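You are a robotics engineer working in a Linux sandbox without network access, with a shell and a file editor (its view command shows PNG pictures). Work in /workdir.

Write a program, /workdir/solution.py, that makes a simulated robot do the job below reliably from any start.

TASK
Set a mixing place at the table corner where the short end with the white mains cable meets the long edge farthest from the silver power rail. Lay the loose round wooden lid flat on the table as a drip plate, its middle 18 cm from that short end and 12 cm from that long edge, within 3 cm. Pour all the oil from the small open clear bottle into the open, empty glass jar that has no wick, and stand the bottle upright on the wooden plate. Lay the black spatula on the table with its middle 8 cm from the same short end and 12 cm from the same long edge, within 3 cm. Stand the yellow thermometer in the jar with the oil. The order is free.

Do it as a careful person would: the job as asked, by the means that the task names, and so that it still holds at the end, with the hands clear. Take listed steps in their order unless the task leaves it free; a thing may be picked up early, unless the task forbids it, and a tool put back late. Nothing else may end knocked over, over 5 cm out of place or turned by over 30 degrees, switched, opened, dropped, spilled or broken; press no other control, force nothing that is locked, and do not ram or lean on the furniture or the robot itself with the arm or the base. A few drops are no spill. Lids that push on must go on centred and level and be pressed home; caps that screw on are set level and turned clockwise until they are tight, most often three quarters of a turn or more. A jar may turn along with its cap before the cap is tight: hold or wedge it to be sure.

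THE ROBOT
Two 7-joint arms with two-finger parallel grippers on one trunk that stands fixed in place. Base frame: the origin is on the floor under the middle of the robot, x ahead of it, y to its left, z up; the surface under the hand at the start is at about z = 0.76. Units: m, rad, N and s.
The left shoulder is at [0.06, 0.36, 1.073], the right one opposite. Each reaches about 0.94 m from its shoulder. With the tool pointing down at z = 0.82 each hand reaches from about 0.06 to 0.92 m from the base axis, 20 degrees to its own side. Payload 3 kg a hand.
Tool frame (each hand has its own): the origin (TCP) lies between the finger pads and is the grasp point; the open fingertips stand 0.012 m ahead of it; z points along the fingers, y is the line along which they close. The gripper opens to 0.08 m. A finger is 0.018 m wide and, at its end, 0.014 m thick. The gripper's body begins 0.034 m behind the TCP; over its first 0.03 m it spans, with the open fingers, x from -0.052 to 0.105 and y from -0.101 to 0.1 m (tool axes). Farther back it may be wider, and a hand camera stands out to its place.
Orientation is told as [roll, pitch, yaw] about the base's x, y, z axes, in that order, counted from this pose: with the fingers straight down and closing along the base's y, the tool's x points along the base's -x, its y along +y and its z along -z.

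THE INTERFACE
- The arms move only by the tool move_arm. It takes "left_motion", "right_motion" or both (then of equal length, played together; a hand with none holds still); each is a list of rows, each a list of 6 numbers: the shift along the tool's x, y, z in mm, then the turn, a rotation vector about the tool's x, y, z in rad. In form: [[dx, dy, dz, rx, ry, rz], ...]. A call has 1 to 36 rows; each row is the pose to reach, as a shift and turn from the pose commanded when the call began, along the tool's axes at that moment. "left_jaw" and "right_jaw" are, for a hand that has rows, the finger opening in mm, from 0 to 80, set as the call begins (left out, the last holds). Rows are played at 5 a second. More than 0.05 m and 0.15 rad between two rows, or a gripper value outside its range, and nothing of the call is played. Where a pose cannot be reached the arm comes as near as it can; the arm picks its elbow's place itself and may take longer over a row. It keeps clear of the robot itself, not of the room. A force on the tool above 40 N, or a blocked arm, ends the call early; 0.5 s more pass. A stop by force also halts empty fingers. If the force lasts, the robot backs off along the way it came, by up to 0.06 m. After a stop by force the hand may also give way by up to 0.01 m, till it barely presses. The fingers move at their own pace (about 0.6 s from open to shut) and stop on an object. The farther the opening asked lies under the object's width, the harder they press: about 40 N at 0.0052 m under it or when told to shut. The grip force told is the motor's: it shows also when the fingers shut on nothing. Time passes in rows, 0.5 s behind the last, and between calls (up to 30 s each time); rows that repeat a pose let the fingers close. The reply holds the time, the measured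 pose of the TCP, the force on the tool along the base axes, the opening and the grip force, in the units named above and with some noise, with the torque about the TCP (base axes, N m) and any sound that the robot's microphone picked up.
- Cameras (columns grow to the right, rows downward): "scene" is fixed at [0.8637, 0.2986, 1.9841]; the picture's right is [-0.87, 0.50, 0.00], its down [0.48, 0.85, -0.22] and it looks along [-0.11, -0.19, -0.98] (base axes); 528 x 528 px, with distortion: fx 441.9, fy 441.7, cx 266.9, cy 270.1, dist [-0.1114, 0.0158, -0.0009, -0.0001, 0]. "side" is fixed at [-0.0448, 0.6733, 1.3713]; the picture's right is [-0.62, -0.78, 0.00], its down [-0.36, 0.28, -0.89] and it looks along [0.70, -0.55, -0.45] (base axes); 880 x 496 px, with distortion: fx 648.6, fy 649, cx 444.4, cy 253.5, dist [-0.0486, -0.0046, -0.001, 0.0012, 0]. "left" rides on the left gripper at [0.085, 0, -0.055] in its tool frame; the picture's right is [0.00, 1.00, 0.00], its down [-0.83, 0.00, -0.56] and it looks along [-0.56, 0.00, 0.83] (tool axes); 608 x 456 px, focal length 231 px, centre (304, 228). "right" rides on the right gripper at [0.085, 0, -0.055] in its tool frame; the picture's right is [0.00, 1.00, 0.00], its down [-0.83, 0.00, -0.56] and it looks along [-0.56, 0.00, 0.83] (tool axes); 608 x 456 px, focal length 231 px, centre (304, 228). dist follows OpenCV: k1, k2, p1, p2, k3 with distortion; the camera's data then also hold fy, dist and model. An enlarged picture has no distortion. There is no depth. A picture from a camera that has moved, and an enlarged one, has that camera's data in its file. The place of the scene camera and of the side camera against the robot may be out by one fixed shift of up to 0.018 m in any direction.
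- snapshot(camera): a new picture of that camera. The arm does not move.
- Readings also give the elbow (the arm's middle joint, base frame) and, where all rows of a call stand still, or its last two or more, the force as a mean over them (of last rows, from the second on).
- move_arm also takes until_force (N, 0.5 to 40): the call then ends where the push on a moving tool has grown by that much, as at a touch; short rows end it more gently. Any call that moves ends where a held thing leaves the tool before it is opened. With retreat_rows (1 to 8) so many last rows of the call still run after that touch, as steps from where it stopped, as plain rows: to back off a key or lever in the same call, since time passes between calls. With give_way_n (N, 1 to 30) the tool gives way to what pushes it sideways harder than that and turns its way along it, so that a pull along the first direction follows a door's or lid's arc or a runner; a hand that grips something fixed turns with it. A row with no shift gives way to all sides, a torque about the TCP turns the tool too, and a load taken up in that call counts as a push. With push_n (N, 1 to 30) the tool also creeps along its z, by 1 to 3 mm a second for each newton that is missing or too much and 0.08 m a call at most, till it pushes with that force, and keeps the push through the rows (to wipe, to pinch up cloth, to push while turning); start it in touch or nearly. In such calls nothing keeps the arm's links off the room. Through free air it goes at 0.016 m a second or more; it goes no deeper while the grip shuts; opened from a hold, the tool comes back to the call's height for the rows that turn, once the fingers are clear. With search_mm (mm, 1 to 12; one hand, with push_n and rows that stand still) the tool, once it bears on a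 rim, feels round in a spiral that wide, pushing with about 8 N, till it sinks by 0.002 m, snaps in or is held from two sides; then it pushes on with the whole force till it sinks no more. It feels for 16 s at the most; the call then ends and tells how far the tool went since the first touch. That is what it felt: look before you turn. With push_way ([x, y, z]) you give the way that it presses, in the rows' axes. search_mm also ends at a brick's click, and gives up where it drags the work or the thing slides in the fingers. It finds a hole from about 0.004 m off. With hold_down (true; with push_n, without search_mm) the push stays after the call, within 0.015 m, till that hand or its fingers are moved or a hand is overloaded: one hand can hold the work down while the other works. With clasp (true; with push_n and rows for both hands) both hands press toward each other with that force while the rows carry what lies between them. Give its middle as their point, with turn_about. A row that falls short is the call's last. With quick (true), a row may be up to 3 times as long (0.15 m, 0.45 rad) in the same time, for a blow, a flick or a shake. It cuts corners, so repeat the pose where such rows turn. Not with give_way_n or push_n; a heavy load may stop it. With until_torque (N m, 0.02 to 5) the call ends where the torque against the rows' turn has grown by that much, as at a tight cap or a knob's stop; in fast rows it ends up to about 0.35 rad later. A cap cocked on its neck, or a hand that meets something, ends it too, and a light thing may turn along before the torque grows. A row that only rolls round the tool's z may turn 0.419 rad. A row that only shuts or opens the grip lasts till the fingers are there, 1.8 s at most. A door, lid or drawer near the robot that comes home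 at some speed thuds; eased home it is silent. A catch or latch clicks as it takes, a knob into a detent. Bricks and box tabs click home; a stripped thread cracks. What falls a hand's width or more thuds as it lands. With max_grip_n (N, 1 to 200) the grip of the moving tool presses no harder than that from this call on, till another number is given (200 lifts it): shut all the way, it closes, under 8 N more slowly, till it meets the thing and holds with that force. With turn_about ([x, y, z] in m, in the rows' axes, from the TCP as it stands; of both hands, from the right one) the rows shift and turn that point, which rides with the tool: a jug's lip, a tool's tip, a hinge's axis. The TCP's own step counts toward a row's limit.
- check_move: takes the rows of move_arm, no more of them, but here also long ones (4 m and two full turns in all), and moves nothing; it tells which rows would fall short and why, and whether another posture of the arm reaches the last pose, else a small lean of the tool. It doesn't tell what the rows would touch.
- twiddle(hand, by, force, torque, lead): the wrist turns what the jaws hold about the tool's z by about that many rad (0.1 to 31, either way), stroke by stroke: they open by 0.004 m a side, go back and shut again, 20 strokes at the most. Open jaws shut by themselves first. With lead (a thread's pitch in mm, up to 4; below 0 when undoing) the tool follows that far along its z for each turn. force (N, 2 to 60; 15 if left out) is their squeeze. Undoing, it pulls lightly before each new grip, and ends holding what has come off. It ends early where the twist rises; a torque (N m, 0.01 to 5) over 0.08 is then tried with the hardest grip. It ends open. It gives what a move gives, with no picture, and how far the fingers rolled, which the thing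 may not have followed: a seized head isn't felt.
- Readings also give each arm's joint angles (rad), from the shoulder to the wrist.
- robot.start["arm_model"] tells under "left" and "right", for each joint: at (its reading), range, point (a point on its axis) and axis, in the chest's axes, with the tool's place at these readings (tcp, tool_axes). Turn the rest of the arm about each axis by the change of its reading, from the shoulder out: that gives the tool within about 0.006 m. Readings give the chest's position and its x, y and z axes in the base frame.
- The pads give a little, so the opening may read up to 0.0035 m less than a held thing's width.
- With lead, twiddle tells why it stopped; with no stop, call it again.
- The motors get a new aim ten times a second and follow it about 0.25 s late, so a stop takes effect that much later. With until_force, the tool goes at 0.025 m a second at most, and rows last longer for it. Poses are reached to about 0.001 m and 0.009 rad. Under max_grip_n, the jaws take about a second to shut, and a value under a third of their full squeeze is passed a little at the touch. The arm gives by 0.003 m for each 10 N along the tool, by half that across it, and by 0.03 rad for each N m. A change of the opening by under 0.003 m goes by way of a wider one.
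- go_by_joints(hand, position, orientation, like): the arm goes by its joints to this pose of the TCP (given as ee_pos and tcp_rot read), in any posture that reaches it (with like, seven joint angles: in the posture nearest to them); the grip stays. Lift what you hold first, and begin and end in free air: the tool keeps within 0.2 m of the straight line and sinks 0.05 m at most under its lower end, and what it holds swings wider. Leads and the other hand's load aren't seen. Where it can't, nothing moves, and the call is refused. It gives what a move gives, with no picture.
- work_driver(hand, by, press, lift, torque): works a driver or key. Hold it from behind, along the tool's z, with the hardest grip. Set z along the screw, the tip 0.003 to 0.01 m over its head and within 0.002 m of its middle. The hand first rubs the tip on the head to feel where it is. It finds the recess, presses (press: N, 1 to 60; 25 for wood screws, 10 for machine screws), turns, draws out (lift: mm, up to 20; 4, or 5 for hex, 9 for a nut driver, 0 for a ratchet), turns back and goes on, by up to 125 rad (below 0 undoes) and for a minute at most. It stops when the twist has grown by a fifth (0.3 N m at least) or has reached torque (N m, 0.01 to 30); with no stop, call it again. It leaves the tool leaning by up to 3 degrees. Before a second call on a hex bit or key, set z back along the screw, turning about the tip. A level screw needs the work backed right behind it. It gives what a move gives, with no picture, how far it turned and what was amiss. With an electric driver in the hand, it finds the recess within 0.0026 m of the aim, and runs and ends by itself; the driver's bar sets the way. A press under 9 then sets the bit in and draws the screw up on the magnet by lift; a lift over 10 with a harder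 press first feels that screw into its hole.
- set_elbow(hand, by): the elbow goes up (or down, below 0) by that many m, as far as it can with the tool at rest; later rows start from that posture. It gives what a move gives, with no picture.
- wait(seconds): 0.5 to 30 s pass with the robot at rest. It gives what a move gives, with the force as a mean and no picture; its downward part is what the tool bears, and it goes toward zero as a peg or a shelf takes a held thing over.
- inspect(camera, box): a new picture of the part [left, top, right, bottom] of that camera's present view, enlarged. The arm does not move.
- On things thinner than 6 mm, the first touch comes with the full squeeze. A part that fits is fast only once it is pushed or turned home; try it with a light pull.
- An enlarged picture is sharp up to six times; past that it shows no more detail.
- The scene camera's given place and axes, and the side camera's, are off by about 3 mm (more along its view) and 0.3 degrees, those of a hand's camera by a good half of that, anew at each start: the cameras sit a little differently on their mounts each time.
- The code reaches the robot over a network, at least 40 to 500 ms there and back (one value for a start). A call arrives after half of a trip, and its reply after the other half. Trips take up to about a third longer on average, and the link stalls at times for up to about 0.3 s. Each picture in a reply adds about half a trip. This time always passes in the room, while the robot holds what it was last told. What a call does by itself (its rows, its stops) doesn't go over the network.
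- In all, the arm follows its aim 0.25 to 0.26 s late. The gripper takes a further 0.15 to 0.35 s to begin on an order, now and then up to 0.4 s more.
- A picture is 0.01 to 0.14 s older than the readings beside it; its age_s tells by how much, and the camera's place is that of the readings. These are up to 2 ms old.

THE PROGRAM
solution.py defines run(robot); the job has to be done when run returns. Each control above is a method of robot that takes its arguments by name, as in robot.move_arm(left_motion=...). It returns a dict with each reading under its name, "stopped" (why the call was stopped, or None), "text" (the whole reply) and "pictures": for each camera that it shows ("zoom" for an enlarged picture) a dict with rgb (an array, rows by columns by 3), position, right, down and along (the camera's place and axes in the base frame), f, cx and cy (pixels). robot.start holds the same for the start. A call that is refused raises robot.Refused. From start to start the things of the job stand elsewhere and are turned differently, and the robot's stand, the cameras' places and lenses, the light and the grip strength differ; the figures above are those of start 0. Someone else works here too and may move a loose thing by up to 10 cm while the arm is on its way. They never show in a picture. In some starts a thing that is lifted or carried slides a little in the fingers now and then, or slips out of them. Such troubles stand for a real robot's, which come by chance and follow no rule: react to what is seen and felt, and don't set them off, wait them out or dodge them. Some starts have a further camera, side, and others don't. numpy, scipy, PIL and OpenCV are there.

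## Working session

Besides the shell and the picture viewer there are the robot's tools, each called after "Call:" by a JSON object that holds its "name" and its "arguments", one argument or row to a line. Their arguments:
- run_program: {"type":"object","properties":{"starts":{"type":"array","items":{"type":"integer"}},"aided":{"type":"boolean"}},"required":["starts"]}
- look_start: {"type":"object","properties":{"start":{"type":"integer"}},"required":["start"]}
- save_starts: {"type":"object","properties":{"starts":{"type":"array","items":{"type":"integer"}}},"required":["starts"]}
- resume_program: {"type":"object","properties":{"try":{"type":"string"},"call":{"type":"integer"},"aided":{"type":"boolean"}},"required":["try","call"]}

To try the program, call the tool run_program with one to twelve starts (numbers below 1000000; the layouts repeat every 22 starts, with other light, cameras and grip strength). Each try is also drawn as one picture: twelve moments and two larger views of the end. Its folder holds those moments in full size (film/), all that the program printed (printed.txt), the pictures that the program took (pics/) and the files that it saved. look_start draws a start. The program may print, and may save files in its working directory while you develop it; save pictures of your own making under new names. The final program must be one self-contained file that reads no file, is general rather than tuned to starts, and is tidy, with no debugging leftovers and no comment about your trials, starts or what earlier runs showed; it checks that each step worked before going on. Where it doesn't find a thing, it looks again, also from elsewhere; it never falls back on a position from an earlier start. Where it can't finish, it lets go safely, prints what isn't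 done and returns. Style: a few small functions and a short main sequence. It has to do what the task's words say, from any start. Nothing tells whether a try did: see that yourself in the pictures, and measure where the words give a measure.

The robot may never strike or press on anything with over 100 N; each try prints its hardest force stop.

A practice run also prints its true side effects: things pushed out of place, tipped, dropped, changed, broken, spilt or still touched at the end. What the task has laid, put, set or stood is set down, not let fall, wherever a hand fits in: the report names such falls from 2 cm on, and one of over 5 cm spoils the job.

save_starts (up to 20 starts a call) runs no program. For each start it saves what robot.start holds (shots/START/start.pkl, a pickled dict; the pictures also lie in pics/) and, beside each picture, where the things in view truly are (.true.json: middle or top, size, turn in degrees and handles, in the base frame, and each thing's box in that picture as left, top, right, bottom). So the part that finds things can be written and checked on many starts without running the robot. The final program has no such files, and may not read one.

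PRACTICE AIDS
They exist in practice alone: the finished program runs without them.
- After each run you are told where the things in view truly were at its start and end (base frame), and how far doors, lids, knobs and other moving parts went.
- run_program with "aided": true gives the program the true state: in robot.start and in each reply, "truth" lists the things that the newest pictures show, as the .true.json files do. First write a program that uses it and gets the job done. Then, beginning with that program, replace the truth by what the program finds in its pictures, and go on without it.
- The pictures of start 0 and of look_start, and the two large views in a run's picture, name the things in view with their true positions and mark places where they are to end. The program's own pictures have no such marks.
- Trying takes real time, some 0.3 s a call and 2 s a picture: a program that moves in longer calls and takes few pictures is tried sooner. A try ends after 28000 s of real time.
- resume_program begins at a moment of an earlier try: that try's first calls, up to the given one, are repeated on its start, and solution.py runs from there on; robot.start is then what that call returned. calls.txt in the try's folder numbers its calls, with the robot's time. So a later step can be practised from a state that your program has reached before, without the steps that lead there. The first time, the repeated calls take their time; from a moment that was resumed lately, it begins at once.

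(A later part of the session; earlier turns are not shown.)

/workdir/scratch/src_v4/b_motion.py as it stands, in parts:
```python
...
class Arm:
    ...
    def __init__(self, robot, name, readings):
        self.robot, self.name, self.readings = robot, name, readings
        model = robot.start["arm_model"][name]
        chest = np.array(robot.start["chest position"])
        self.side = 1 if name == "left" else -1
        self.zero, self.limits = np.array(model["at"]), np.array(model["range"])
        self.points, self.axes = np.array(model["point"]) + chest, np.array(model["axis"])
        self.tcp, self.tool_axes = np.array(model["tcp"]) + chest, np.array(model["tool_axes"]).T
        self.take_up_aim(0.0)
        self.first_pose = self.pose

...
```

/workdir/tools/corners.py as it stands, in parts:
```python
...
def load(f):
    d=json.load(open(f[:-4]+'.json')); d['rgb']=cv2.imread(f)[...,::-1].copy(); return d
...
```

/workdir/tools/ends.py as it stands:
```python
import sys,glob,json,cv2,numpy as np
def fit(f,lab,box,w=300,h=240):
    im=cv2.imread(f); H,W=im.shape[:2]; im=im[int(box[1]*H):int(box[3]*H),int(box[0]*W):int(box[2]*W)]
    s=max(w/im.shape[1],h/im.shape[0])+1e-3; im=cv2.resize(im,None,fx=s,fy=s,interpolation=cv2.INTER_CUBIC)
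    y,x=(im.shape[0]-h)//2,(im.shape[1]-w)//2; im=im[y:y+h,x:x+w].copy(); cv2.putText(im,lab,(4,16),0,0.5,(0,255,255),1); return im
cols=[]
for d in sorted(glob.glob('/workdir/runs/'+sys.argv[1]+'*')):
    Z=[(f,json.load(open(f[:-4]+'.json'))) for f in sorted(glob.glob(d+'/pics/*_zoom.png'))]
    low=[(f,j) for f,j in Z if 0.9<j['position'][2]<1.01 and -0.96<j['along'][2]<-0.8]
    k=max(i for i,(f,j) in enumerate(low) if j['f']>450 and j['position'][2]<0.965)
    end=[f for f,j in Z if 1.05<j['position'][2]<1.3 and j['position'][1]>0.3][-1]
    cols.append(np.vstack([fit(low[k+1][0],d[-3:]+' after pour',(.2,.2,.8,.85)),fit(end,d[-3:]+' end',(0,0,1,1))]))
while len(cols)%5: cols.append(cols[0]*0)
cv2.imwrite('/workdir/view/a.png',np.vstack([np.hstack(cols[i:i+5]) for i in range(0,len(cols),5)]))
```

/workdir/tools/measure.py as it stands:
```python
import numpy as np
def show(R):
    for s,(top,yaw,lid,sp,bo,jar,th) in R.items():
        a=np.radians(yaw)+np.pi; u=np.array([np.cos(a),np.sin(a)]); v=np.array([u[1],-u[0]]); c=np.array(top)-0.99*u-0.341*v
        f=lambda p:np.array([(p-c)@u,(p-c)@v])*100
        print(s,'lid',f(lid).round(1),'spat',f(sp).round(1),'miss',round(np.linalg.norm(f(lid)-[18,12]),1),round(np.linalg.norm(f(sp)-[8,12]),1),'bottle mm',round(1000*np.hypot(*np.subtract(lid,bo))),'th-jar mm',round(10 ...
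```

```bash
cd /workdir/tools; python3 -c "
from measure import show
A=(1.167,0.417);B=(1.132,0.382)
show({400:(A,-135,(.437,-.005),(.371,-.076),(.439,-.007),(.486,.156),(.471,.142)),
401:(A,-135,(.438,.003),(.369,-.067),(.439,.002),(.503,.149),(.495,.13)),
402:((1.167,.346),-135,(.442,-.072),(.37,-.14),(.443,-.071),(.506,.079),(.498,.061)),
403:(A,-135,(.439,-.005),(.37,-.073),(.44,-.002),(.514,.103),(.504,.085)),
404:(A,-135,(.44,.003),(.37,-.076),(.436,-.007),(.616,.08),(.599,.068)),
405:((1.238,.417),-135,(.51,-.003),(.443,-.074),(.507,-.006),(.565,.173),(.559,.153)),
406:(A,-135,(.437,-.004),(.365,-.075),(.44,-.006),(.559,.111),(.54,.107)),
407:((1.202,.452),-135,(.476,.032),(.405,-.035),(.478,.032),(.547,.144),(.54,.126)),
408:(B,-135,(.4,-.038),(.327,-.104),(.398,-.04),(.501,.088),(.486,.074)),
409:(B,-135,(.403,-.037),(.334,-.107),(.402,-.039),(.573,.044),(.553,.036)),
410:(B,-135,(.402,-.039),(.329,-.107),(.401,-.04),(.468,.11),(.448,.105))})
"; cd ..; python3 tools/ends.py 045
```

```text
400 lid [17.5 12.3] spat [ 7.9 12.7] miss 0.6 0.7 bottle mm 3 th-jar mm 21
401 lid [18.2 11.8] spat [ 8.3 11.9] miss 0.2 0.4 bottle mm 1 th-jar mm 21
402 lid [18.2 12.4] spat [ 8.3 12.1] miss 0.4 0.3 bottle mm 1 th-jar mm 20
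403 lid [17.7 12.5] spat [ 8.  12.4] miss 0.6 0.4 bottle mm 3 th-jar mm 21
404 lid [18.3 12. ] spat [ 7.8 12.6] miss 0.3 0.6 bottle mm 11 th-jar mm 21
405 lid [17.8 12.3] spat [ 8.1 12.6] miss 0.4 0.6 bottle mm 4 th-jar mm 21
406 lid [17.6 12.3] spat [ 7.5 12.2] miss 0.5 0.5 bottle mm 4 th-jar mm 19
407 lid [18.  12.5] spat [ 8.2 12.2] miss 0.5 0.3 bottle mm 2 th-jar mm 19
408 lid [17.5 12. ] spat [ 7.7 11.5] miss 0.5 0.5 bottle mm 3 th-jar mm 21
409 lid [17.8 12.2] spat [ 8.  12.3] miss 0.3 0.3 bottle mm 2 th-jar mm 22
410 lid [17.6 12.3] spat [ 7.6 11.9] miss 0.5 0.4 bottle mm 1 th-jar mm 21
```

View /workdir/runs/045_start408/film.png

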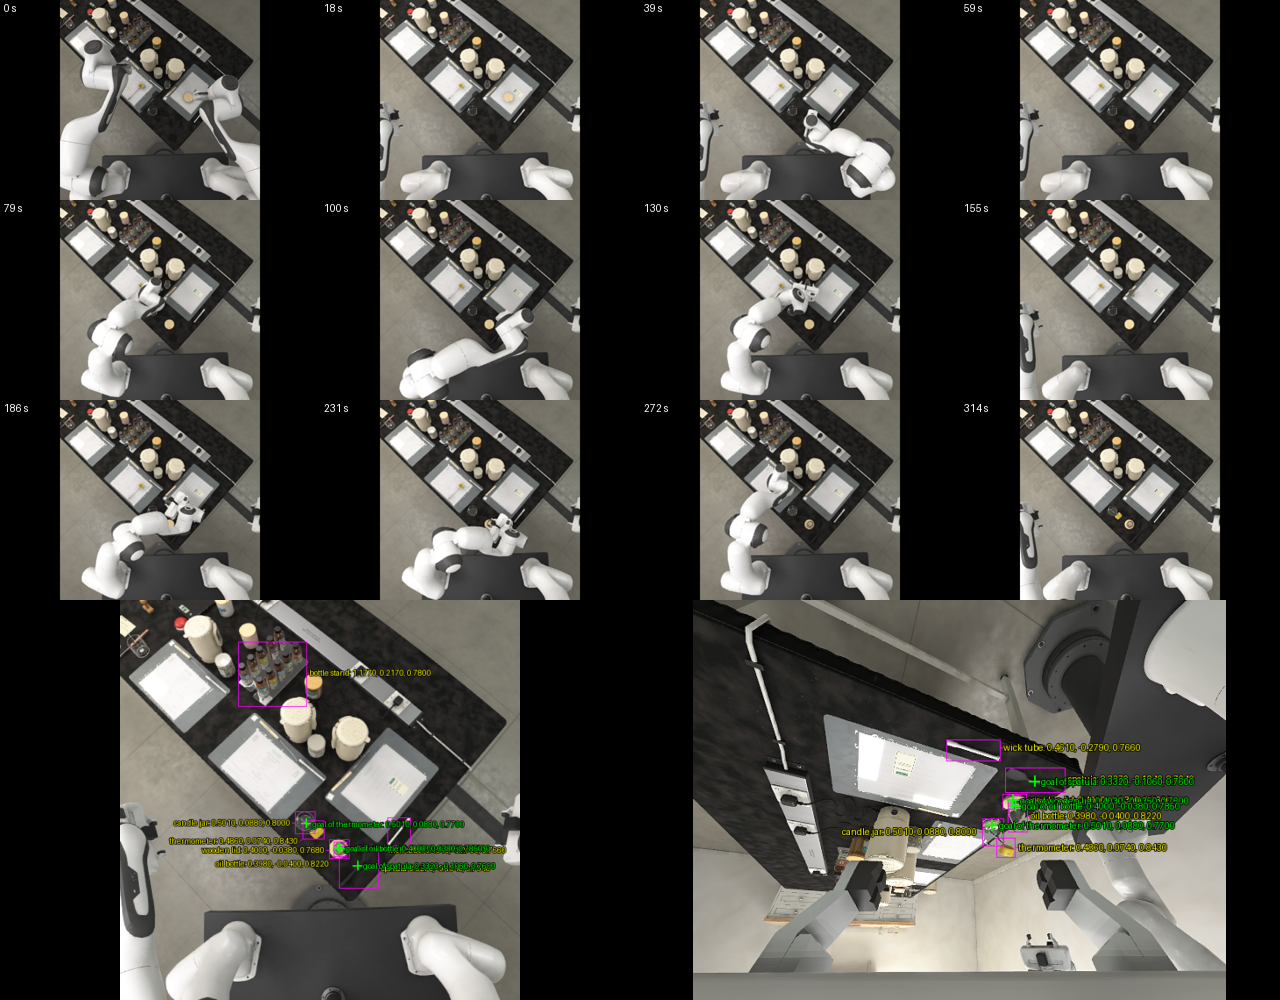

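View /workdir/view/a.png

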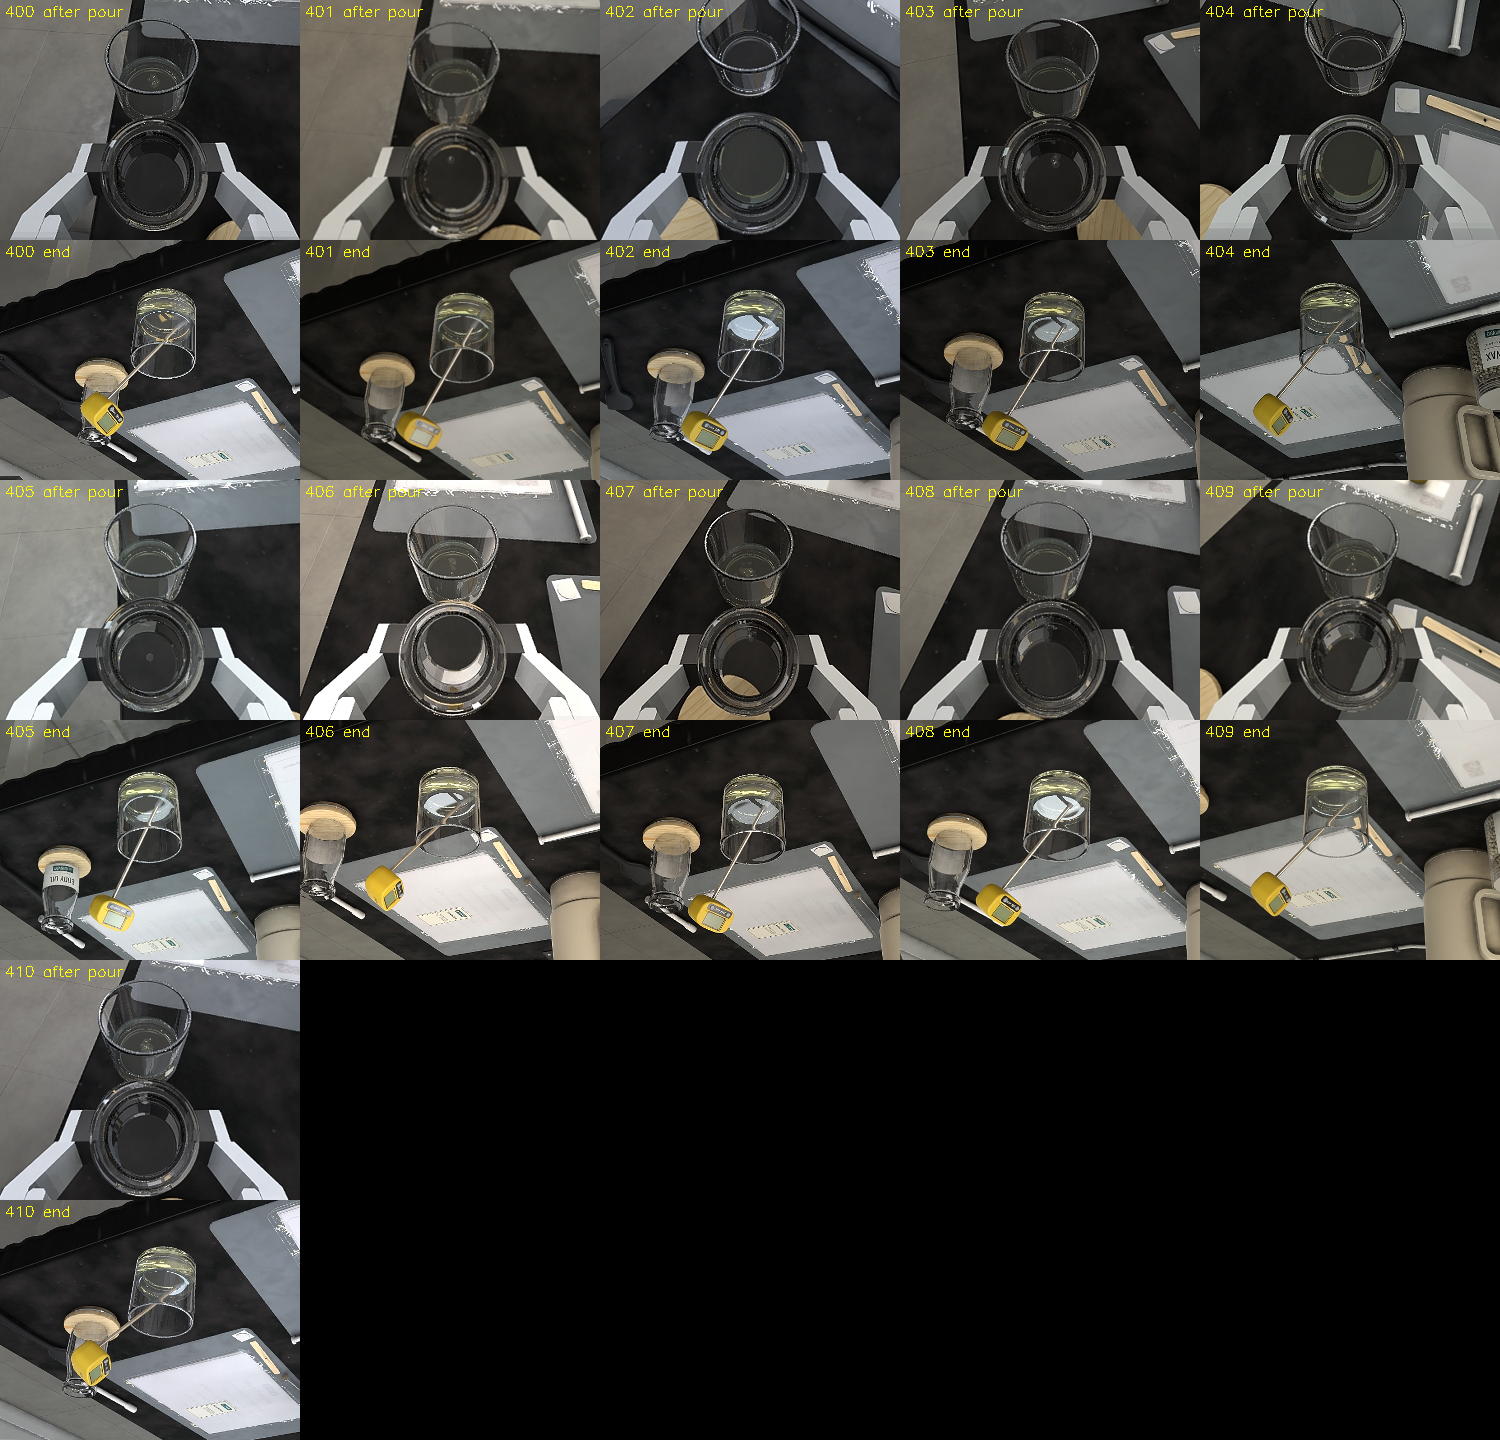

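```bash
cd /workdir; grep -n -B3 -A4 wait runs/045_start402/calls.txt | cut -c1-150; ls runs/045_start402/pics | head -20; ls runs/045_start402/pics | grep -c zoom.png; grep -c inspect runs/045_start402/calls.txt
```

```text
58-58 98.5 s inspect
59-59 104.4 s move_arm
60-60 108.6 s move_arm
61:61 119.2 s wait
62-62 125.7 s move_arm
63-63 125.8 s inspect
64-64 126.5 s inspect
65-65 126.6 s inspect
000_left.json
000_left.png
000_right.json
000_right.png
000_scene.json
000_scene.png
000_side.json
000_side.png
008_scene.json
008_scene.png
009_zoom.json
009_zoom.png
014_zoom.json
014_zoom.png
017_zoom.json
017_zoom.png
019_zoom.json
019_zoom.png
023_zoom.json
023_zoom.png
65
65
```

```bash
cd /workdir; cat > tools/ends.py <<'E'
import sys,glob,json,cv2,numpy as np
def fit(f,lab,box,w=250,h=200):
    im=cv2.imread(f); H,W=im.shape[:2]; im=im[int(box[1]*H):int(box[3]*H),int(box[0]*W):int(box[2]*W)]
    s=max(w/im.shape[1],h/im.shape[0])+1e-3; im=cv2.resize(im,None,fx=s,fy=s,interpolation=cv2.INTER_AREA)
    y,x=(im.shape[0]-h)//2,(im.shape[1]-w)//2; im=im[y:y+h,x:x+w].copy(); cv2.putText(im,lab,(4,16),0,0.5,(0,255,255),1); return im
cols=[]
for d in sorted(glob.glob('/workdir/runs/'+sys.argv[1]+'*')):
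    Z=[(f,json.load(open(f[:-4]+'.json'))) for f in sorted(glob.glob(d+'/pics/*_zoom.png'))]
    calls=[l.split()[-1] for l in open(d+'/calls.txt') if l.strip()]
    w=max(i for i,c in enumerate(calls) if c=='wait'); k=calls[:w].count('inspect')
    end=[f for f,j in Z if 1.05<j['position'][2]<1.3 and j['position'][1]>0.3][-1]
    cols.append(np.vstack([fit(Z[k+1][0],d[-3:]+' after pour',(.2,.2,.8,.85)),fit(end,d[-3:]+' end',(0,0,1,1))]))
while len(cols)%6: cols.append(cols[0]*0)
cv2.imwrite('/workdir/view/a.png',np.vstack([np.hstack(cols[i:i+6]) for i in range(0,len(cols),6)]))
E
python3 tools/ends.py 045
```

```text
(no output)
```

View /workdir/view/a.png

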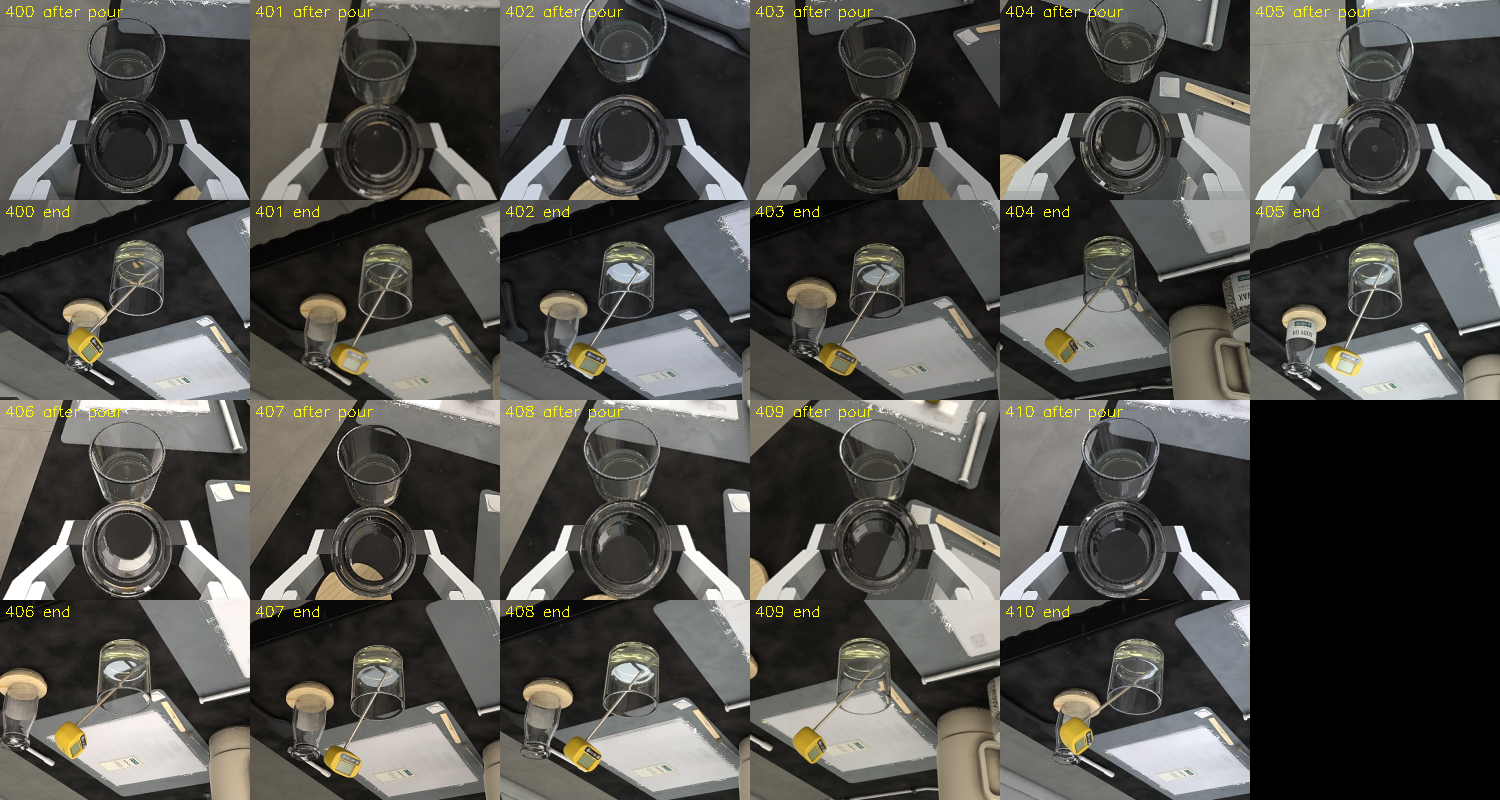

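Call:
{"name": "run_program", "arguments": {
  "starts": [411,412,413,414,415,416,417,418,419,420,421]
}}

```text
start 411: the program ran to its end; ended at 339 s after 152 calls; force stops 0; side effects: none; picture: runs/046_start411/film.png
truly, at the start (base frame, m): wooden lid middle [0.608, -0.198, 0.771], turned -135.0 degrees; class table top [1.132, 0.381, 0.76], turned -135.0 degrees; oil bottle middle [0.711, -0.031, 0.805], turned -43.0 degrees; candle jar middle [0.467, 0.103, 0.8], turned -180.0 degrees; spatula middle [0.587, 0.154, 0.765], turned -45.0 degrees; thermometer middle [0.666, 0.225, 0.775], turned -135.0 degrees; jar top [0.467, 0.103, 0.77], turned -180.0 degrees; bottle stand middle [1.131, 0.197, 0.78], turned 131.0 degrees; melter lid middle [0.804, -0.1, 0.938], turned -127.0 degrees
truly, at the end (base frame, m): wooden lid middle [0.405, -0.041, 0.768], turned -138.0 degrees; class table top [1.132, 0.381, 0.76], turned -135.0 degrees; oil bottle middle [0.406, -0.042, 0.822], turned 29.0 degrees; candle jar middle [0.467, 0.102, 0.8], turned 180.0 degrees; spatula middle [0.331, -0.109, 0.764], turned -46.0 degrees; thermometer middle [0.457, 0.085, 0.843], turned 153.0 degrees; jar top [0.467, 0.102, 0.77], turned 180.0 degrees; bottle stand middle [1.131, 0.197, 0.78], turned 131.0 degrees; wick tube middle [0.461, -0.279, 0.766], turned -132.0 degrees
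truly, parts that move: melter handle turns from 0 (shut) to 132 (open) degrees: 0 at the start, 0 to 0 on the way, 0 at the end; melter heat switch turns from 0 (shut) to 14 (open) degrees: -0 at the start, -0 to -0 on the way, -0 at the end; power button slides from 0 (shut) to 1 (open) mm: -0 at the start, -0 to -0 on the way, -0 at the end; unit button slides from 0 (shut) to 1 (open) mm: -0 at the start, -0 to -0 on the way, -0 at the end; melter handle turns from 0 (shut) to 132 (open) degrees: 0 at the start, 0 to 0 on the way, 0 at the end; melter handle turns from 0 (shut) to 132 (open) degrees: 0 at the start, 0 to 0 on the way, 0 at the end; melter handle turns from 0 (shut) to 132 (open) degrees: 0 at the start, 0 to 0 on the way, 0 at the end
The mixing place is set.

start 412: the program ran to its end; ended at 329 s after 185 calls; force stops 0; side effects: none; picture: runs/046_start412/film.png
truly, at the start (base frame, m): wooden lid middle [0.643, -0.163, 0.771], turned -135.0 degrees; class table top [1.167, 0.417, 0.76], turned -135.0 degrees; oil bottle middle [0.746, 0.004, 0.805], turned -43.0 degrees; candle jar middle [0.518, 0.146, 0.8], turned 67.0 degrees; spatula middle [0.628, 0.178, 0.765], turned -45.0 degrees; thermometer middle [0.701, 0.26, 0.775], turned -135.0 degrees; jar top [0.518, 0.146, 0.77], turned 67.0 degrees; bottle stand middle [1.302, 0.249, 0.78], turned -45.0 degrees; melter lid middle [0.839, -0.065, 0.938], turned -127.0 degrees; probe cap middle [0.649, 0.312, 0.766], turned -135.0 degrees; melter lid middle [0.925, 0.15, 0.938], turned 124.0 degrees
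truly, at the end (base frame, m): wooden lid middle [0.436, -0.002, 0.768], turned -140.0 degrees; class table top [1.167, 0.417, 0.76], turned -135.0 degrees; oil bottle middle [0.434, -0.004, 0.822], turned -15.0 degrees; candle jar middle [0.518, 0.146, 0.8], turned 67.0 degrees; spatula middle [0.363, -0.07, 0.764], turned -48.0 degrees; thermometer middle [0.505, 0.13, 0.843], turned 139.0 degrees; jar top [0.518, 0.146, 0.77], turned 67.0 degrees; bottle stand middle [1.302, 0.249, 0.78], turned -45.0 degrees; wick tube middle [0.496, -0.243, 0.766], turned -132.0 degrees
truly, parts that move: melter heat switch turns from 0 (shut) to 14 (open) degrees: -0 at the start, -0 to -0 on the way, -0 at the end; melter handle turns from 0 (shut) to 132 (open) degrees: 0 at the start, 0 to 0 on the way, 0 at the end; power button slides from 0 (shut) to 1 (open) mm: -0 at the start, -0 to -0 on the way, -0 at the end; unit button slides from 0 (shut) to 1 (open) mm: -0 at the start, -0 to -0 on the way, -0 at the end; melter handle turns from 0 (shut) to 132 (open) degrees: 0 at the start, 0 to 0 on the way, 0 at the end; melter handle turns from 0 (shut) to 132 (open) degrees: 0 at the start, 0 to 0 on the way, 0 at the end; melter handle turns from 0 (shut) to 132 (open) degrees: 0 at the start, 0 to 0 on the way, 0 at the end
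The spatula has to wait: the left hand did not get there: stopped in row 8 (left hand): the held thing left the tool; the commanded pose is now the measured one.
The bottle has to wait: the left hand did not get there: stopped in row 15 (left hand): the held thing left the tool; the commanded pose is now the measured one.
The mixing place is set.

start 413: the program ran to its end; ended at 319 s after 144 calls; force stops 0; side effects: none; picture: runs/046_start413/film.png
truly, at the start (base frame, m): wooden lid middle [0.679, -0.127, 0.771], turned -135.0 degrees; class table top [1.202, 0.452, 0.76], turned -135.0 degrees; oil bottle middle [0.606, 0.072, 0.805], turned 176.0 degrees; candle jar middle [0.531, 0.216, 0.8], turned 47.0 degrees; spatula middle [0.672, 0.201, 0.765], turned -45.0 degrees; thermometer middle [0.737, 0.296, 0.775], turned -135.0 degrees; jar top [0.531, 0.216, 0.77], turned 47.0 degrees; bottle stand middle [1.282, 0.293, 0.78], turned -40.0 degrees; melter lid middle [0.875, -0.029, 0.938], turned -127.0 degrees; wick tube middle [0.531, -0.208, 0.766], turned -132.0 degrees; laminated menu middle [0.721, -0.158, 0.761], turned -43.0 degrees; laminated guide middle [0.725, -0.16, 0.762], turned -44.0 degrees; probe cap middle [0.685, 0.348, 0.766], turned -135.0 degrees; care card middle [0.717, -0.212, 0.762], turned -43.0 degrees; work mat middle [0.733, -0.159, 0.76], turned -43.0 degrees; melter lid middle [0.96, 0.186, 0.938], turned 124.0 degrees
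truly, at the end (base frame, m): wooden lid middle [0.474, 0.032, 0.768], turned -142.0 degrees; class table top [1.202, 0.452, 0.76], turned -135.0 degrees; oil bottle middle [0.472, 0.034, 0.822], turned 166.0 degrees; candle jar middle [0.531, 0.216, 0.8], turned 47.0 degrees; spatula middle [0.402, -0.037, 0.764], turned -48.0 degrees; thermometer middle [0.521, 0.198, 0.843], turned 146.0 degrees; jar top [0.531, 0.216, 0.77], turned 47.0 degrees; bottle stand middle [1.282, 0.293, 0.78], turned -40.0 degrees; probe cap middle [0.545, 0.232, 0.781], turned 146.0 degrees
truly, parts that move: melter handle turns from 0 (shut) to 132 (open) degrees: 0 at the start, 0 to 0 on the way, 0 at the end; melter heat switch turns from 0 (shut) to 14 (open) degrees: -0 at the start, -0 to -0 on the way, -0 at the end; power button slides from 0 (shut) to 1 (open) mm: -0 at the start, -0 to -0 on the way, -0 at the end; unit button slides from 0 (shut) to 1 (open) mm: -0 at the start, -0 to -0 on the way, -0 at the end; melter handle turns from 0 (shut) to 132 (open) degrees: 0 at the start, 0 to 0 on the way, 0 at the end; melter handle turns from 0 (shut) to 132 (open) degrees: 0 at the start, 0 to 0 on the way, 0 at the end
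The mixing place is set.

start 414: the program ran to its end; ended at 314 s after 145 calls; force stops 0; side effects: none; picture: runs/046_start414/film.png
truly, at the start (base frame, m): wooden lid middle [0.643, -0.163, 0.771], turned -135.0 degrees; class table top [1.167, 0.417, 0.76], turned -135.0 degrees; oil bottle middle [0.746, 0.004, 0.805], turned -43.0 degrees; candle jar middle [0.501, 0.108, 0.8], turned 74.0 degrees; spatula middle [0.605, 0.188, 0.765], turned -45.0 degrees; thermometer middle [0.701, 0.26, 0.775], turned -135.0 degrees; jar top [0.501, 0.108, 0.77], turned 74.0 degrees; bottle stand middle [1.269, 0.192, 0.78], turned -135.0 degrees; melter lid middle [0.839, -0.065, 0.938], turned -127.0 degrees; wick tube middle [0.496, -0.243, 0.766], turned -132.0 degrees; laminated menu middle [0.686, -0.194, 0.761], turned -43.0 degrees; laminated guide middle [0.689, -0.195, 0.762], turned -44.0 degrees; probe cap middle [0.649, 0.312, 0.766], turned -135.0 degrees; care card middle [0.681, -0.248, 0.762], turned -43.0 degrees; work mat middle [0.698, -0.194, 0.76], turned -43.0 degrees; melter lid middle [0.925, 0.15, 0.938], turned 124.0 degrees
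truly, at the end (base frame, m): wooden lid middle [0.438, -0.002, 0.768], turned -141.0 degrees; class table top [1.167, 0.417, 0.76], turned -135.0 degrees; oil bottle middle [0.433, -0.005, 0.822], turned 1.0 degrees; candle jar middle [0.501, 0.108, 0.8], turned 74.0 degrees; spatula middle [0.365, -0.068, 0.764], turned -47.0 degrees; thermometer middle [0.492, 0.088, 0.844], turned 149.0 degrees; jar top [0.501, 0.108, 0.77], turned 74.0 degrees; bottle stand middle [1.269, 0.192, 0.78], turned -135.0 degrees; wick tube middle [0.496, -0.243, 0.766], turned -132.0 degrees
truly, parts that move: melter heat switch turns from 0 (shut) to 14 (open) degrees: -0 at the start, -0 to -0 on the way, -0 at the end; melter handle turns from 0 (shut) to 132 (open) degrees: 0 at the start, 0 to 0 on the way, 0 at the end; power button slides from 0 (shut) to 1 (open) mm: -0 at the start, -0 to -0 on the way, -0 at the end; unit button slides from 0 (shut) to 1 (open) mm: -0 at the start, -0 to -0 on the way, -0 at the end; melter handle turns from 0 (shut) to 132 (open) degrees: 0 at the start, 0 to 0 on the way, 0 at the end; melter handle turns from 0 (shut) to 132 (open) degrees: 0 at the start, 0 to 0 on the way, 0 at the end; melter handle turns from 0 (shut) to 132 (open) degrees: 0 at the start, 0 to 0 on the way, 0 at the end
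The mixing place is set.

start 415: the program ran to its end; ended at 281 s after 147 calls; force stops 0; side effects: none; picture: runs/046_start415/film.png
truly, at the start (base frame, m): wooden lid middle [0.82, -0.11, 0.771], turned -90.0 degrees; class table top [0.78, 0.67, 0.76], turned -90.0 degrees; oil bottle middle [0.775, 0.08, 0.805], turned 2.0 degrees; candle jar middle [0.508, 0.006, 0.8], turned -157.0 degrees; spatula middle [0.573, 0.129, 0.765], turned 0.0 degrees; thermometer middle [0.562, 0.23, 0.775], turned -90.0 degrees; jar top [0.508, 0.006, 0.77], turned -157.0 degrees; bottle stand middle [0.909, 0.622, 0.78], turned -2.0 degrees; probe cap middle [0.488, 0.23, 0.766], turned -90.0 degrees; melter lid middle [0.798, 0.31, 0.938], turned 169.0 degrees; laminated guide middle [0.581, 0.301, 0.761], turned -89.0 degrees; laminated menu middle [0.585, 0.302, 0.762], turned -89.0 degrees; work mat middle [0.6, 0.3, 0.76], turned -90.0 degrees; screw lid middle [0.795, 0.198, 0.84], turned -107.0 degrees
truly, at the end (base frame, m): wooden lid middle [0.557, -0.136, 0.768], turned -54.0 degrees; class table top [0.78, 0.67, 0.76], turned -90.0 degrees; oil bottle middle [0.556, -0.137, 0.822], turned 24.0 degrees; candle jar middle [0.508, 0.006, 0.8], turned -157.0 degrees; spatula middle [0.559, -0.238, 0.764], turned -3.0 degrees; thermometer middle [0.493, -0.008, 0.843], turned 127.0 degrees; jar top [0.508, 0.006, 0.77], turned -157.0 degrees; bottle stand middle [0.909, 0.622, 0.78], turned -2.0 degrees; laminated guide middle [0.581, 0.3, 0.761], turned -89.0 degrees; laminated menu middle [0.585, 0.302, 0.762], turned -89.0 degrees; work mat middle [0.6, 0.299, 0.76], turned -90.0 degrees
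truly, parts that move: melter heat switch turns from 0 (shut) to 14 (open) degrees: -0 at the start, -0 to -0 on the way, -0 at the end; melter handle turns from 0 (shut) to 132 (open) degrees: 0 at the start, 0 to 0 on the way, 0 at the end; power button slides from 0 (shut) to 1 (open) mm: -0 at the start, -0 to -0 on the way, -0 at the end; unit button slides from 0 (shut) to 1 (open) mm: -0 at the start, -0 to -0 on the way, -0 at the end; melter handle turns from 0 (shut) to 132 (open) degrees: 0 at the start, 0 to 0 on the way, 0 at the end; melter handle turns from 0 (shut) to 132 (open) degrees: 0 at the start, 0 to 0 on the way, 0 at the end; melter handle turns from 0 (shut) to 132 (open) degrees: 0 at the start, 0 to 0 on the way, 0 at the end
The mixing place is set.

start 416: the program ran to its end; ended at 283 s after 144 calls; force stops 0; side effects: none; picture: runs/046_start416/film.png
truly, at the start (base frame, m): wooden lid middle [0.679, -0.127, 0.771], turned -135.0 degrees; class table top [1.202, 0.452, 0.76], turned -135.0 degrees; oil bottle middle [0.556, 0.06, 0.805], turned -33.0 degrees; candle jar middle [0.511, 0.146, 0.8], turned 107.0 degrees; spatula middle [0.672, 0.201, 0.765], turned -45.0 degrees; thermometer middle [0.737, 0.296, 0.775], turned -135.0 degrees; jar top [0.511, 0.146, 0.77], turned 107.0 degrees; bottle stand middle [1.304, 0.227, 0.78], turned -135.0 degrees; melter lid middle [0.875, -0.029, 0.938], turned -127.0 degrees; wick tube middle [0.531, -0.208, 0.766], turned -132.0 degrees; care card middle [0.717, -0.212, 0.762], turned -43.0 degrees; laminated menu middle [0.721, -0.158, 0.761], turned -43.0 degrees; laminated guide middle [0.725, -0.16, 0.762], turned -44.0 degrees; work mat middle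 [0.733, -0.159, 0.76], turned -43.0 degrees; probe cap middle [0.685, 0.348, 0.766], turned -135.0 degrees; melter heat switch middle [0.847, -0.066, 0.784], turned to -0.0 degrees (shut 0.0, open 14.0)
truly, at the end (base frame, m): wooden lid middle [0.474, 0.035, 0.768], turned -144.0 degrees; class table top [1.202, 0.452, 0.76], turned -135.0 degrees; oil bottle middle [0.473, 0.03, 0.822], turned -39.0 degrees; candle jar middle [0.511, 0.146, 0.8], turned 107.0 degrees; spatula middle [0.401, -0.034, 0.764], turned -47.0 degrees; thermometer middle [0.508, 0.126, 0.843], turned 169.0 degrees; jar top [0.511, 0.146, 0.77], turned 107.0 degrees; bottle stand middle [1.304, 0.227, 0.78], turned -135.0 degrees
truly, parts that move: melter heat switch turns from 0 (shut) to 14 (open) degrees: -0 at the start, -0 to -0 on the way, -0 at the end; melter handle turns from 0 (shut) to 132 (open) degrees: 0 at the start, 0 to 0 on the way, 0 at the end; power button slides from 0 (shut) to 1 (open) mm: -0 at the start, -0 to -0 on the way, -0 at the end; unit button slides from 0 (shut) to 1 (open) mm: -0 at the start, -0 to -0 on the way, -0 at the end; melter handle turns from 0 (shut) to 132 (open) degrees: 0 at the start, 0 to 0 on the way, 0 at the end; melter handle turns from 0 (shut) to 132 (open) degrees: 0 at the start, 0 to 0 on the way, 0 at the end
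The mixing place is set.

start 417: the program ran to its end; ended at 352 s after 164 calls; force stops 0; side effects: none; picture: runs/046_start417/film.png
truly, at the start (base frame, m): wooden lid middle [0.643, -0.163, 0.771], turned -135.0 degrees; class table top [1.167, 0.417, 0.76], turned -135.0 degrees; oil bottle middle [0.746, 0.004, 0.805], turned -43.0 degrees; candle jar middle [0.503, 0.156, 0.8], turned -23.0 degrees; spatula middle [0.606, 0.187, 0.765], turned -45.0 degrees; thermometer middle [0.701, 0.26, 0.775], turned -135.0 degrees; jar top [0.503, 0.156, 0.77], turned -23.0 degrees; bottle stand middle [1.269, 0.192, 0.78], turned -135.0 degrees; probe cap middle [0.649, 0.312, 0.766], turned -135.0 degrees; laminated guide middle [0.765, 0.297, 0.761], turned -134.0 degrees; laminated menu middle [0.768, 0.295, 0.762], turned -134.0 degrees; melter lid middle [0.839, -0.065, 0.938], turned -127.0 degrees; work mat middle [0.778, 0.283, 0.76], turned -135.0 degrees
truly, at the end (base frame, m): wooden lid middle [0.436, 0.001, 0.768], turned -145.0 degrees; class table top [1.167, 0.417, 0.76], turned -135.0 degrees; oil bottle middle [0.435, -0.002, 0.822], turned 16.0 degrees; candle jar middle [0.503, 0.155, 0.8], turned -22.0 degrees; spatula middle [0.365, -0.064, 0.764], turned -48.0 degrees; thermometer middle [0.514, 0.138, 0.843], turned -167.0 degrees; jar top [0.503, 0.155, 0.77], turned -22.0 degrees; bottle stand middle [1.269, 0.192, 0.78], turned -135.0 degrees; wick tube middle [0.496, -0.243, 0.766], turned -132.0 degrees
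truly, parts that move: melter heat switch turns from 0 (shut) to 14 (open) degrees: -0 at the start, -0 to -0 on the way, -0 at the end; melter handle turns from 0 (shut) to 132 (open) degrees: 0 at the start, 0 to 0 on the way, 0 at the end; power button slides from 0 (shut) to 1 (open) mm: -0 at the start, -0 to -0 on the way, -0 at the end; unit button slides from 0 (shut) to 1 (open) mm: -0 at the start, -0 to -0 on the way, -0 at the end; melter handle turns from 0 (shut) to 132 (open) degrees: 0 at the start, 0 to 0 on the way, 0 at the end; melter handle turns from 0 (shut) to 132 (open) degrees: 0 at the start, 0 to 0 on the way, 0 at the end; melter handle turns from 0 (shut) to 132 (open) degrees: 0 at the start, 0 to 0 on the way, 0 at the end
The lid has to wait: the right hand did not get there: stopped in row 8 (right hand): the held thing left the tool; the commanded pose is now the measured one.
The mixing place is set.

start 418: the program ran to its end; ended at 330 s after 146 calls; force stops 0; side effects: none; picture: runs/046_start418/film.png
truly, at the start (base frame, m): wooden lid middle [0.643, -0.163, 0.771], turned -135.0 degrees; class table top [1.167, 0.417, 0.76], turned -135.0 degrees; oil bottle middle [0.746, 0.004, 0.805], turned -43.0 degrees; candle jar middle [0.47, 0.146, 0.8], turned 145.0 degrees; spatula middle [0.62, 0.166, 0.765], turned -45.0 degrees; thermometer middle [0.701, 0.26, 0.775], turned -135.0 degrees; jar top [0.47, 0.146, 0.77], turned 145.0 degrees; bottle stand middle [1.203, 0.217, 0.78], turned 147.0 degrees; melter lid middle [0.839, -0.065, 0.938], turned -127.0 degrees; melter handle middle [0.848, 0.005, 0.875], turned to 0.0 degrees (shut 0.0, open 132.0); probe cap middle [0.649, 0.312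, 0.766], turned -135.0 degrees; laminated menu middle [0.686, -0.194, 0.761], turned -43.0 degrees; laminated guide middle [0.689, -0.195, 0.762], turned -44.0 degrees; work mat middle [0.698, -0.194, 0.76], turned -43.0 degrees; care card middle [0.681, -0.248, 0.762], turned -43.0 degrees; wick tube middle [0.496, -0.243, 0.766], turned -132.0 degrees
truly, at the end (base frame, m): wooden lid middle [0.44, -0.002, 0.768], turned -141.0 degrees; class table top [1.167, 0.417, 0.76], turned -135.0 degrees; oil bottle middle [0.44, -0.001, 0.822], turned 46.0 degrees; candle jar middle [0.471, 0.147, 0.8], turned 145.0 degrees; spatula middle [0.369, -0.071, 0.764], turned -47.0 degrees; thermometer middle [0.455, 0.134, 0.843], turned 122.0 degrees; jar top [0.471, 0.147, 0.77], turned 145.0 degrees; bottle stand middle [1.203, 0.217, 0.78], turned 147.0 degrees; wick tube middle [0.496, -0.243, 0.766], turned -132.0 degrees
truly, parts that move: melter handle turns from 0 (shut) to 132 (open) degrees: 0 at the start, 0 to 0 on the way, 0 at the end; melter handle turns from 0 (shut) to 132 (open) degrees: 0 at the start, 0 to 0 on the way, 0 at the end; melter handle turns from 0 (shut) to 132 (open) degrees: 0 at the start, 0 to 0 on the way, 0 at the end; melter heat switch turns from 0 (shut) to 14 (open) degrees: -0 at the start, -0 to -0 on the way, -0 at the end; power button slides from 0 (shut) to 1 (open) mm: -0 at the start, -0 to -0 on the way, -0 at the end; unit button slides from 0 (shut) to 1 (open) mm: -0 at the start, -0 to -0 on the way, -0 at the end; melter handle turns from 0 (shut) to 132 (open) degrees: 0 at the start, 0 to 0 on the way, 0 at the end
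The mixing place is set.

start 419: the program ran to its end; ended at 319 s after 146 calls; force stops 0; side effects: none; picture: runs/046_start419/film.png
truly, at the start (base frame, m): wooden lid middle [0.714, -0.162, 0.771], turned -135.0 degrees; class table top [1.238, 0.417, 0.76], turned -135.0 degrees; oil bottle middle [0.817, 0.004, 0.805], turned -43.0 degrees; candle jar middle [0.592, 0.053, 0.8], turned -36.0 degrees; spatula middle [0.691, 0.172, 0.765], turned -45.0 degrees; thermometer middle [0.772, 0.26, 0.775], turned -135.0 degrees; jar top [0.592, 0.053, 0.77], turned -36.0 degrees; bottle stand middle [1.34, 0.192, 0.78], turned -135.0 degrees; probe cap middle [0.72, 0.312, 0.766], turned -135.0 degrees; wick tube middle [0.567, -0.243, 0.766], turned -132.0 degrees
truly, at the end (base frame, m): wooden lid middle [0.514, 0.001, 0.768], turned -143.0 degrees; class table top [1.238, 0.417, 0.76], turned -135.0 degrees; oil bottle middle [0.505, 0.002, 0.822], turned -28.0 degrees; candle jar middle [0.592, 0.053, 0.8], turned -36.0 degrees; spatula middle [0.439, -0.073, 0.764], turned -48.0 degrees; thermometer middle [0.594, 0.033, 0.843], turned 179.0 degrees; jar top [0.592, 0.053, 0.77], turned -36.0 degrees; bottle stand middle [1.34, 0.192, 0.78], turned -135.0 degrees
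truly, parts that move: melter handle turns from 0 (shut) to 132 (open) degrees: 0 at the start, 0 to 0 on the way, 0 at the end; power button slides from 0 (shut) to 1 (open) mm: -0 at the start, -0 to -0 on the way, -0 at the end; unit button slides from 0 (shut) to 1 (open) mm: -0 at the start, -0 to -0 on the way, -0 at the end; melter handle turns from 0 (shut) to 132 (open) degrees: 0 at the start, 0 to 0 on the way, 0 at the end; melter handle turns from 0 (shut) to 132 (open) degrees: 0 at the start, 0 to 0 on the way, 0 at the end; melter handle turns from 0 (shut) to 132 (open) degrees: 0 at the start, 0 to 0 on the way, 0 at the end; melter heat switch turns from 0 (shut) to 14 (open) degrees: -0 at the start, -0 to -0 on the way, -0 at the end
The mixing place is set.

start 420: the program ran to its end; ended at 333 s after 144 calls; force stops 0; side effects: none; picture: runs/046_start420/film.png
truly, at the start (base frame, m): wooden lid middle [0.679, -0.198, 0.771], turned -135.0 degrees; class table top [1.202, 0.381, 0.76], turned -135.0 degrees; oil bottle middle [0.781, -0.031, 0.805], turned -43.0 degrees; candle jar middle [0.54, 0.132, 0.8], turned 63.0 degrees; spatula middle [0.671, 0.139, 0.765], turned -45.0 degrees; thermometer middle [0.737, 0.225, 0.775], turned -135.0 degrees; jar top [0.54, 0.132, 0.77], turned 63.0 degrees; bottle stand middle [1.273, 0.16, 0.78], turned 134.0 degrees; probe cap middle [0.685, 0.277, 0.766], turned -135.0 degrees; wick tube middle [0.531, -0.279, 0.766], turned -132.0 degrees; laminated guide middle [0.8, 0.261, 0.761], turned -134.0 degrees; laminated menu middle [0.804, 0.26, 0.762], turned -134.0 degrees; melter lid middle [0.875, -0.1, 0.938], turned -127.0 degrees; work mat middle [0.813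, 0.247, 0.76], turned -135.0 degrees; laminated menu middle [0.721, -0.229, 0.761], turned -43.0 degrees; melter lid middle [0.96, 0.115, 0.938], turned 124.0 degrees
truly, at the end (base frame, m): wooden lid middle [0.475, -0.036, 0.768], turned -127.0 degrees; class table top [1.202, 0.381, 0.76], turned -135.0 degrees; oil bottle middle [0.477, -0.037, 0.822], turned 17.0 degrees; candle jar middle [0.54, 0.132, 0.8], turned 63.0 degrees; spatula middle [0.405, -0.107, 0.764], turned -48.0 degrees; thermometer middle [0.521, 0.123, 0.843], turned 108.0 degrees; jar top [0.54, 0.132, 0.77], turned 63.0 degrees; bottle stand middle [1.273, 0.16, 0.78], turned 134.0 degrees; wick tube middle [0.531, -0.279, 0.766], turned -132.0 degrees
truly, parts that move: melter heat switch turns from 0 (shut) to 14 (open) degrees: -0 at the start, -0 to -0 on the way, -0 at the end; melter handle turns from 0 (shut) to 132 (open) degrees: 0 at the start, 0 to 0 on the way, 0 at the end; power button slides from 0 (shut) to 1 (open) mm: -0 at the start, -0 to -0 on the way, -0 at the end; unit button slides from 0 (shut) to 1 (open) mm: -0 at the start, -0 to -0 on the way, -0 at the end; melter handle turns from 0 (shut) to 132 (open) degrees: 0 at the start, 0 to 0 on the way, 0 at the end; melter handle turns from 0 (shut) to 132 (open) degrees: 0 at the start, 0 to 0 on the way, 0 at the end; melter handle turns from 0 (shut) to 132 (open) degrees: 0 at the start, 0 to 0 on the way, 0 at the end
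The mixing place is set.

start 421: the program ran to its end; ended at 280 s after 150 calls; force stops 0; side effects: none; picture: runs/046_start421/film.png
truly, at the start (base frame, m): wooden lid middle [0.608, -0.198, 0.771], turned -135.0 degrees; class table top [1.132, 0.382, 0.76], turned -135.0 degrees; oil bottle middle [0.53, 0.073, 0.805], turned 114.0 degrees; candle jar middle [0.459, 0.127, 0.8], turned -123.0 degrees; spatula middle [0.588, 0.124, 0.765], turned -45.0 degrees; thermometer middle [0.666, 0.225, 0.775], turned -135.0 degrees; jar top [0.459, 0.127, 0.77], turned -123.0 degrees; bottle stand middle [1.234, 0.156, 0.78], turned -135.0 degrees; wick tube middle [0.461, -0.279, 0.766], turned -132.0 degrees; melter lid middle [0.804, -0.1, 0.938], turned -127.0 degrees; probe cap middle [0.614, 0.277, 0.766], turned -135.0 degrees; laminated menu middle [0.651, -0.229, 0.761], turned -43.0 degrees; laminated guide middle [0.654, -0.23, 0.762], turned -44.0 degrees; care card middle [0.646, -0.283, 0.762], turned -43.0 degrees; work mat middle [0.663, -0.23, 0.76], turned -43.0 degrees; laminated guide middle [0.73, 0.261, 0.761], turned -134.0 degrees
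truly, at the end (base frame, m): wooden lid middle [0.404, -0.033, 0.768], turned -141.0 degrees; class table top [1.132, 0.382, 0.76], turned -135.0 degrees; oil bottle middle [0.402, -0.039, 0.822], turned 85.0 degrees; candle jar middle [0.459, 0.127, 0.8], turned -123.0 degrees; spatula middle [0.33, -0.102, 0.764], turned 167.0 degrees; thermometer middle [0.439, 0.12, 0.843], turned 104.0 degrees; jar top [0.459, 0.127, 0.77], turned -123.0 degrees; bottle stand middle [1.234, 0.156, 0.78], turned -135.0 degrees; wick tube middle [0.461, -0.279, 0.766], turned -132.0 degrees
truly, parts that move: melter handle turns from 0 (shut) to 132 (open) degrees: 0 at the start, 0 to 0 on the way, 0 at the end; melter heat switch turns from 0 (shut) to 14 (open) degrees: -0 at the start, -0 to -0 on the way, -0 at the end; power button slides from 0 (shut) to 1 (open) mm: -0 at the start, -0 to -0 on the way, -0 at the end; unit button slides from 0 (shut) to 1 (open) mm: -0 at the start, -0 to -0 on the way, -0 at the end; melter handle turns from 0 (shut) to 132 (open) degrees: 0 at the start, 0 to 0 on the way, 0 at the end; melter handle turns from 0 (shut) to 132 (open) degrees: 0 at the start, 0 to 0 on the way, 0 at the end
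The spatula has to wait: no free way to grasp the spatula.
The mixing place is set.
```

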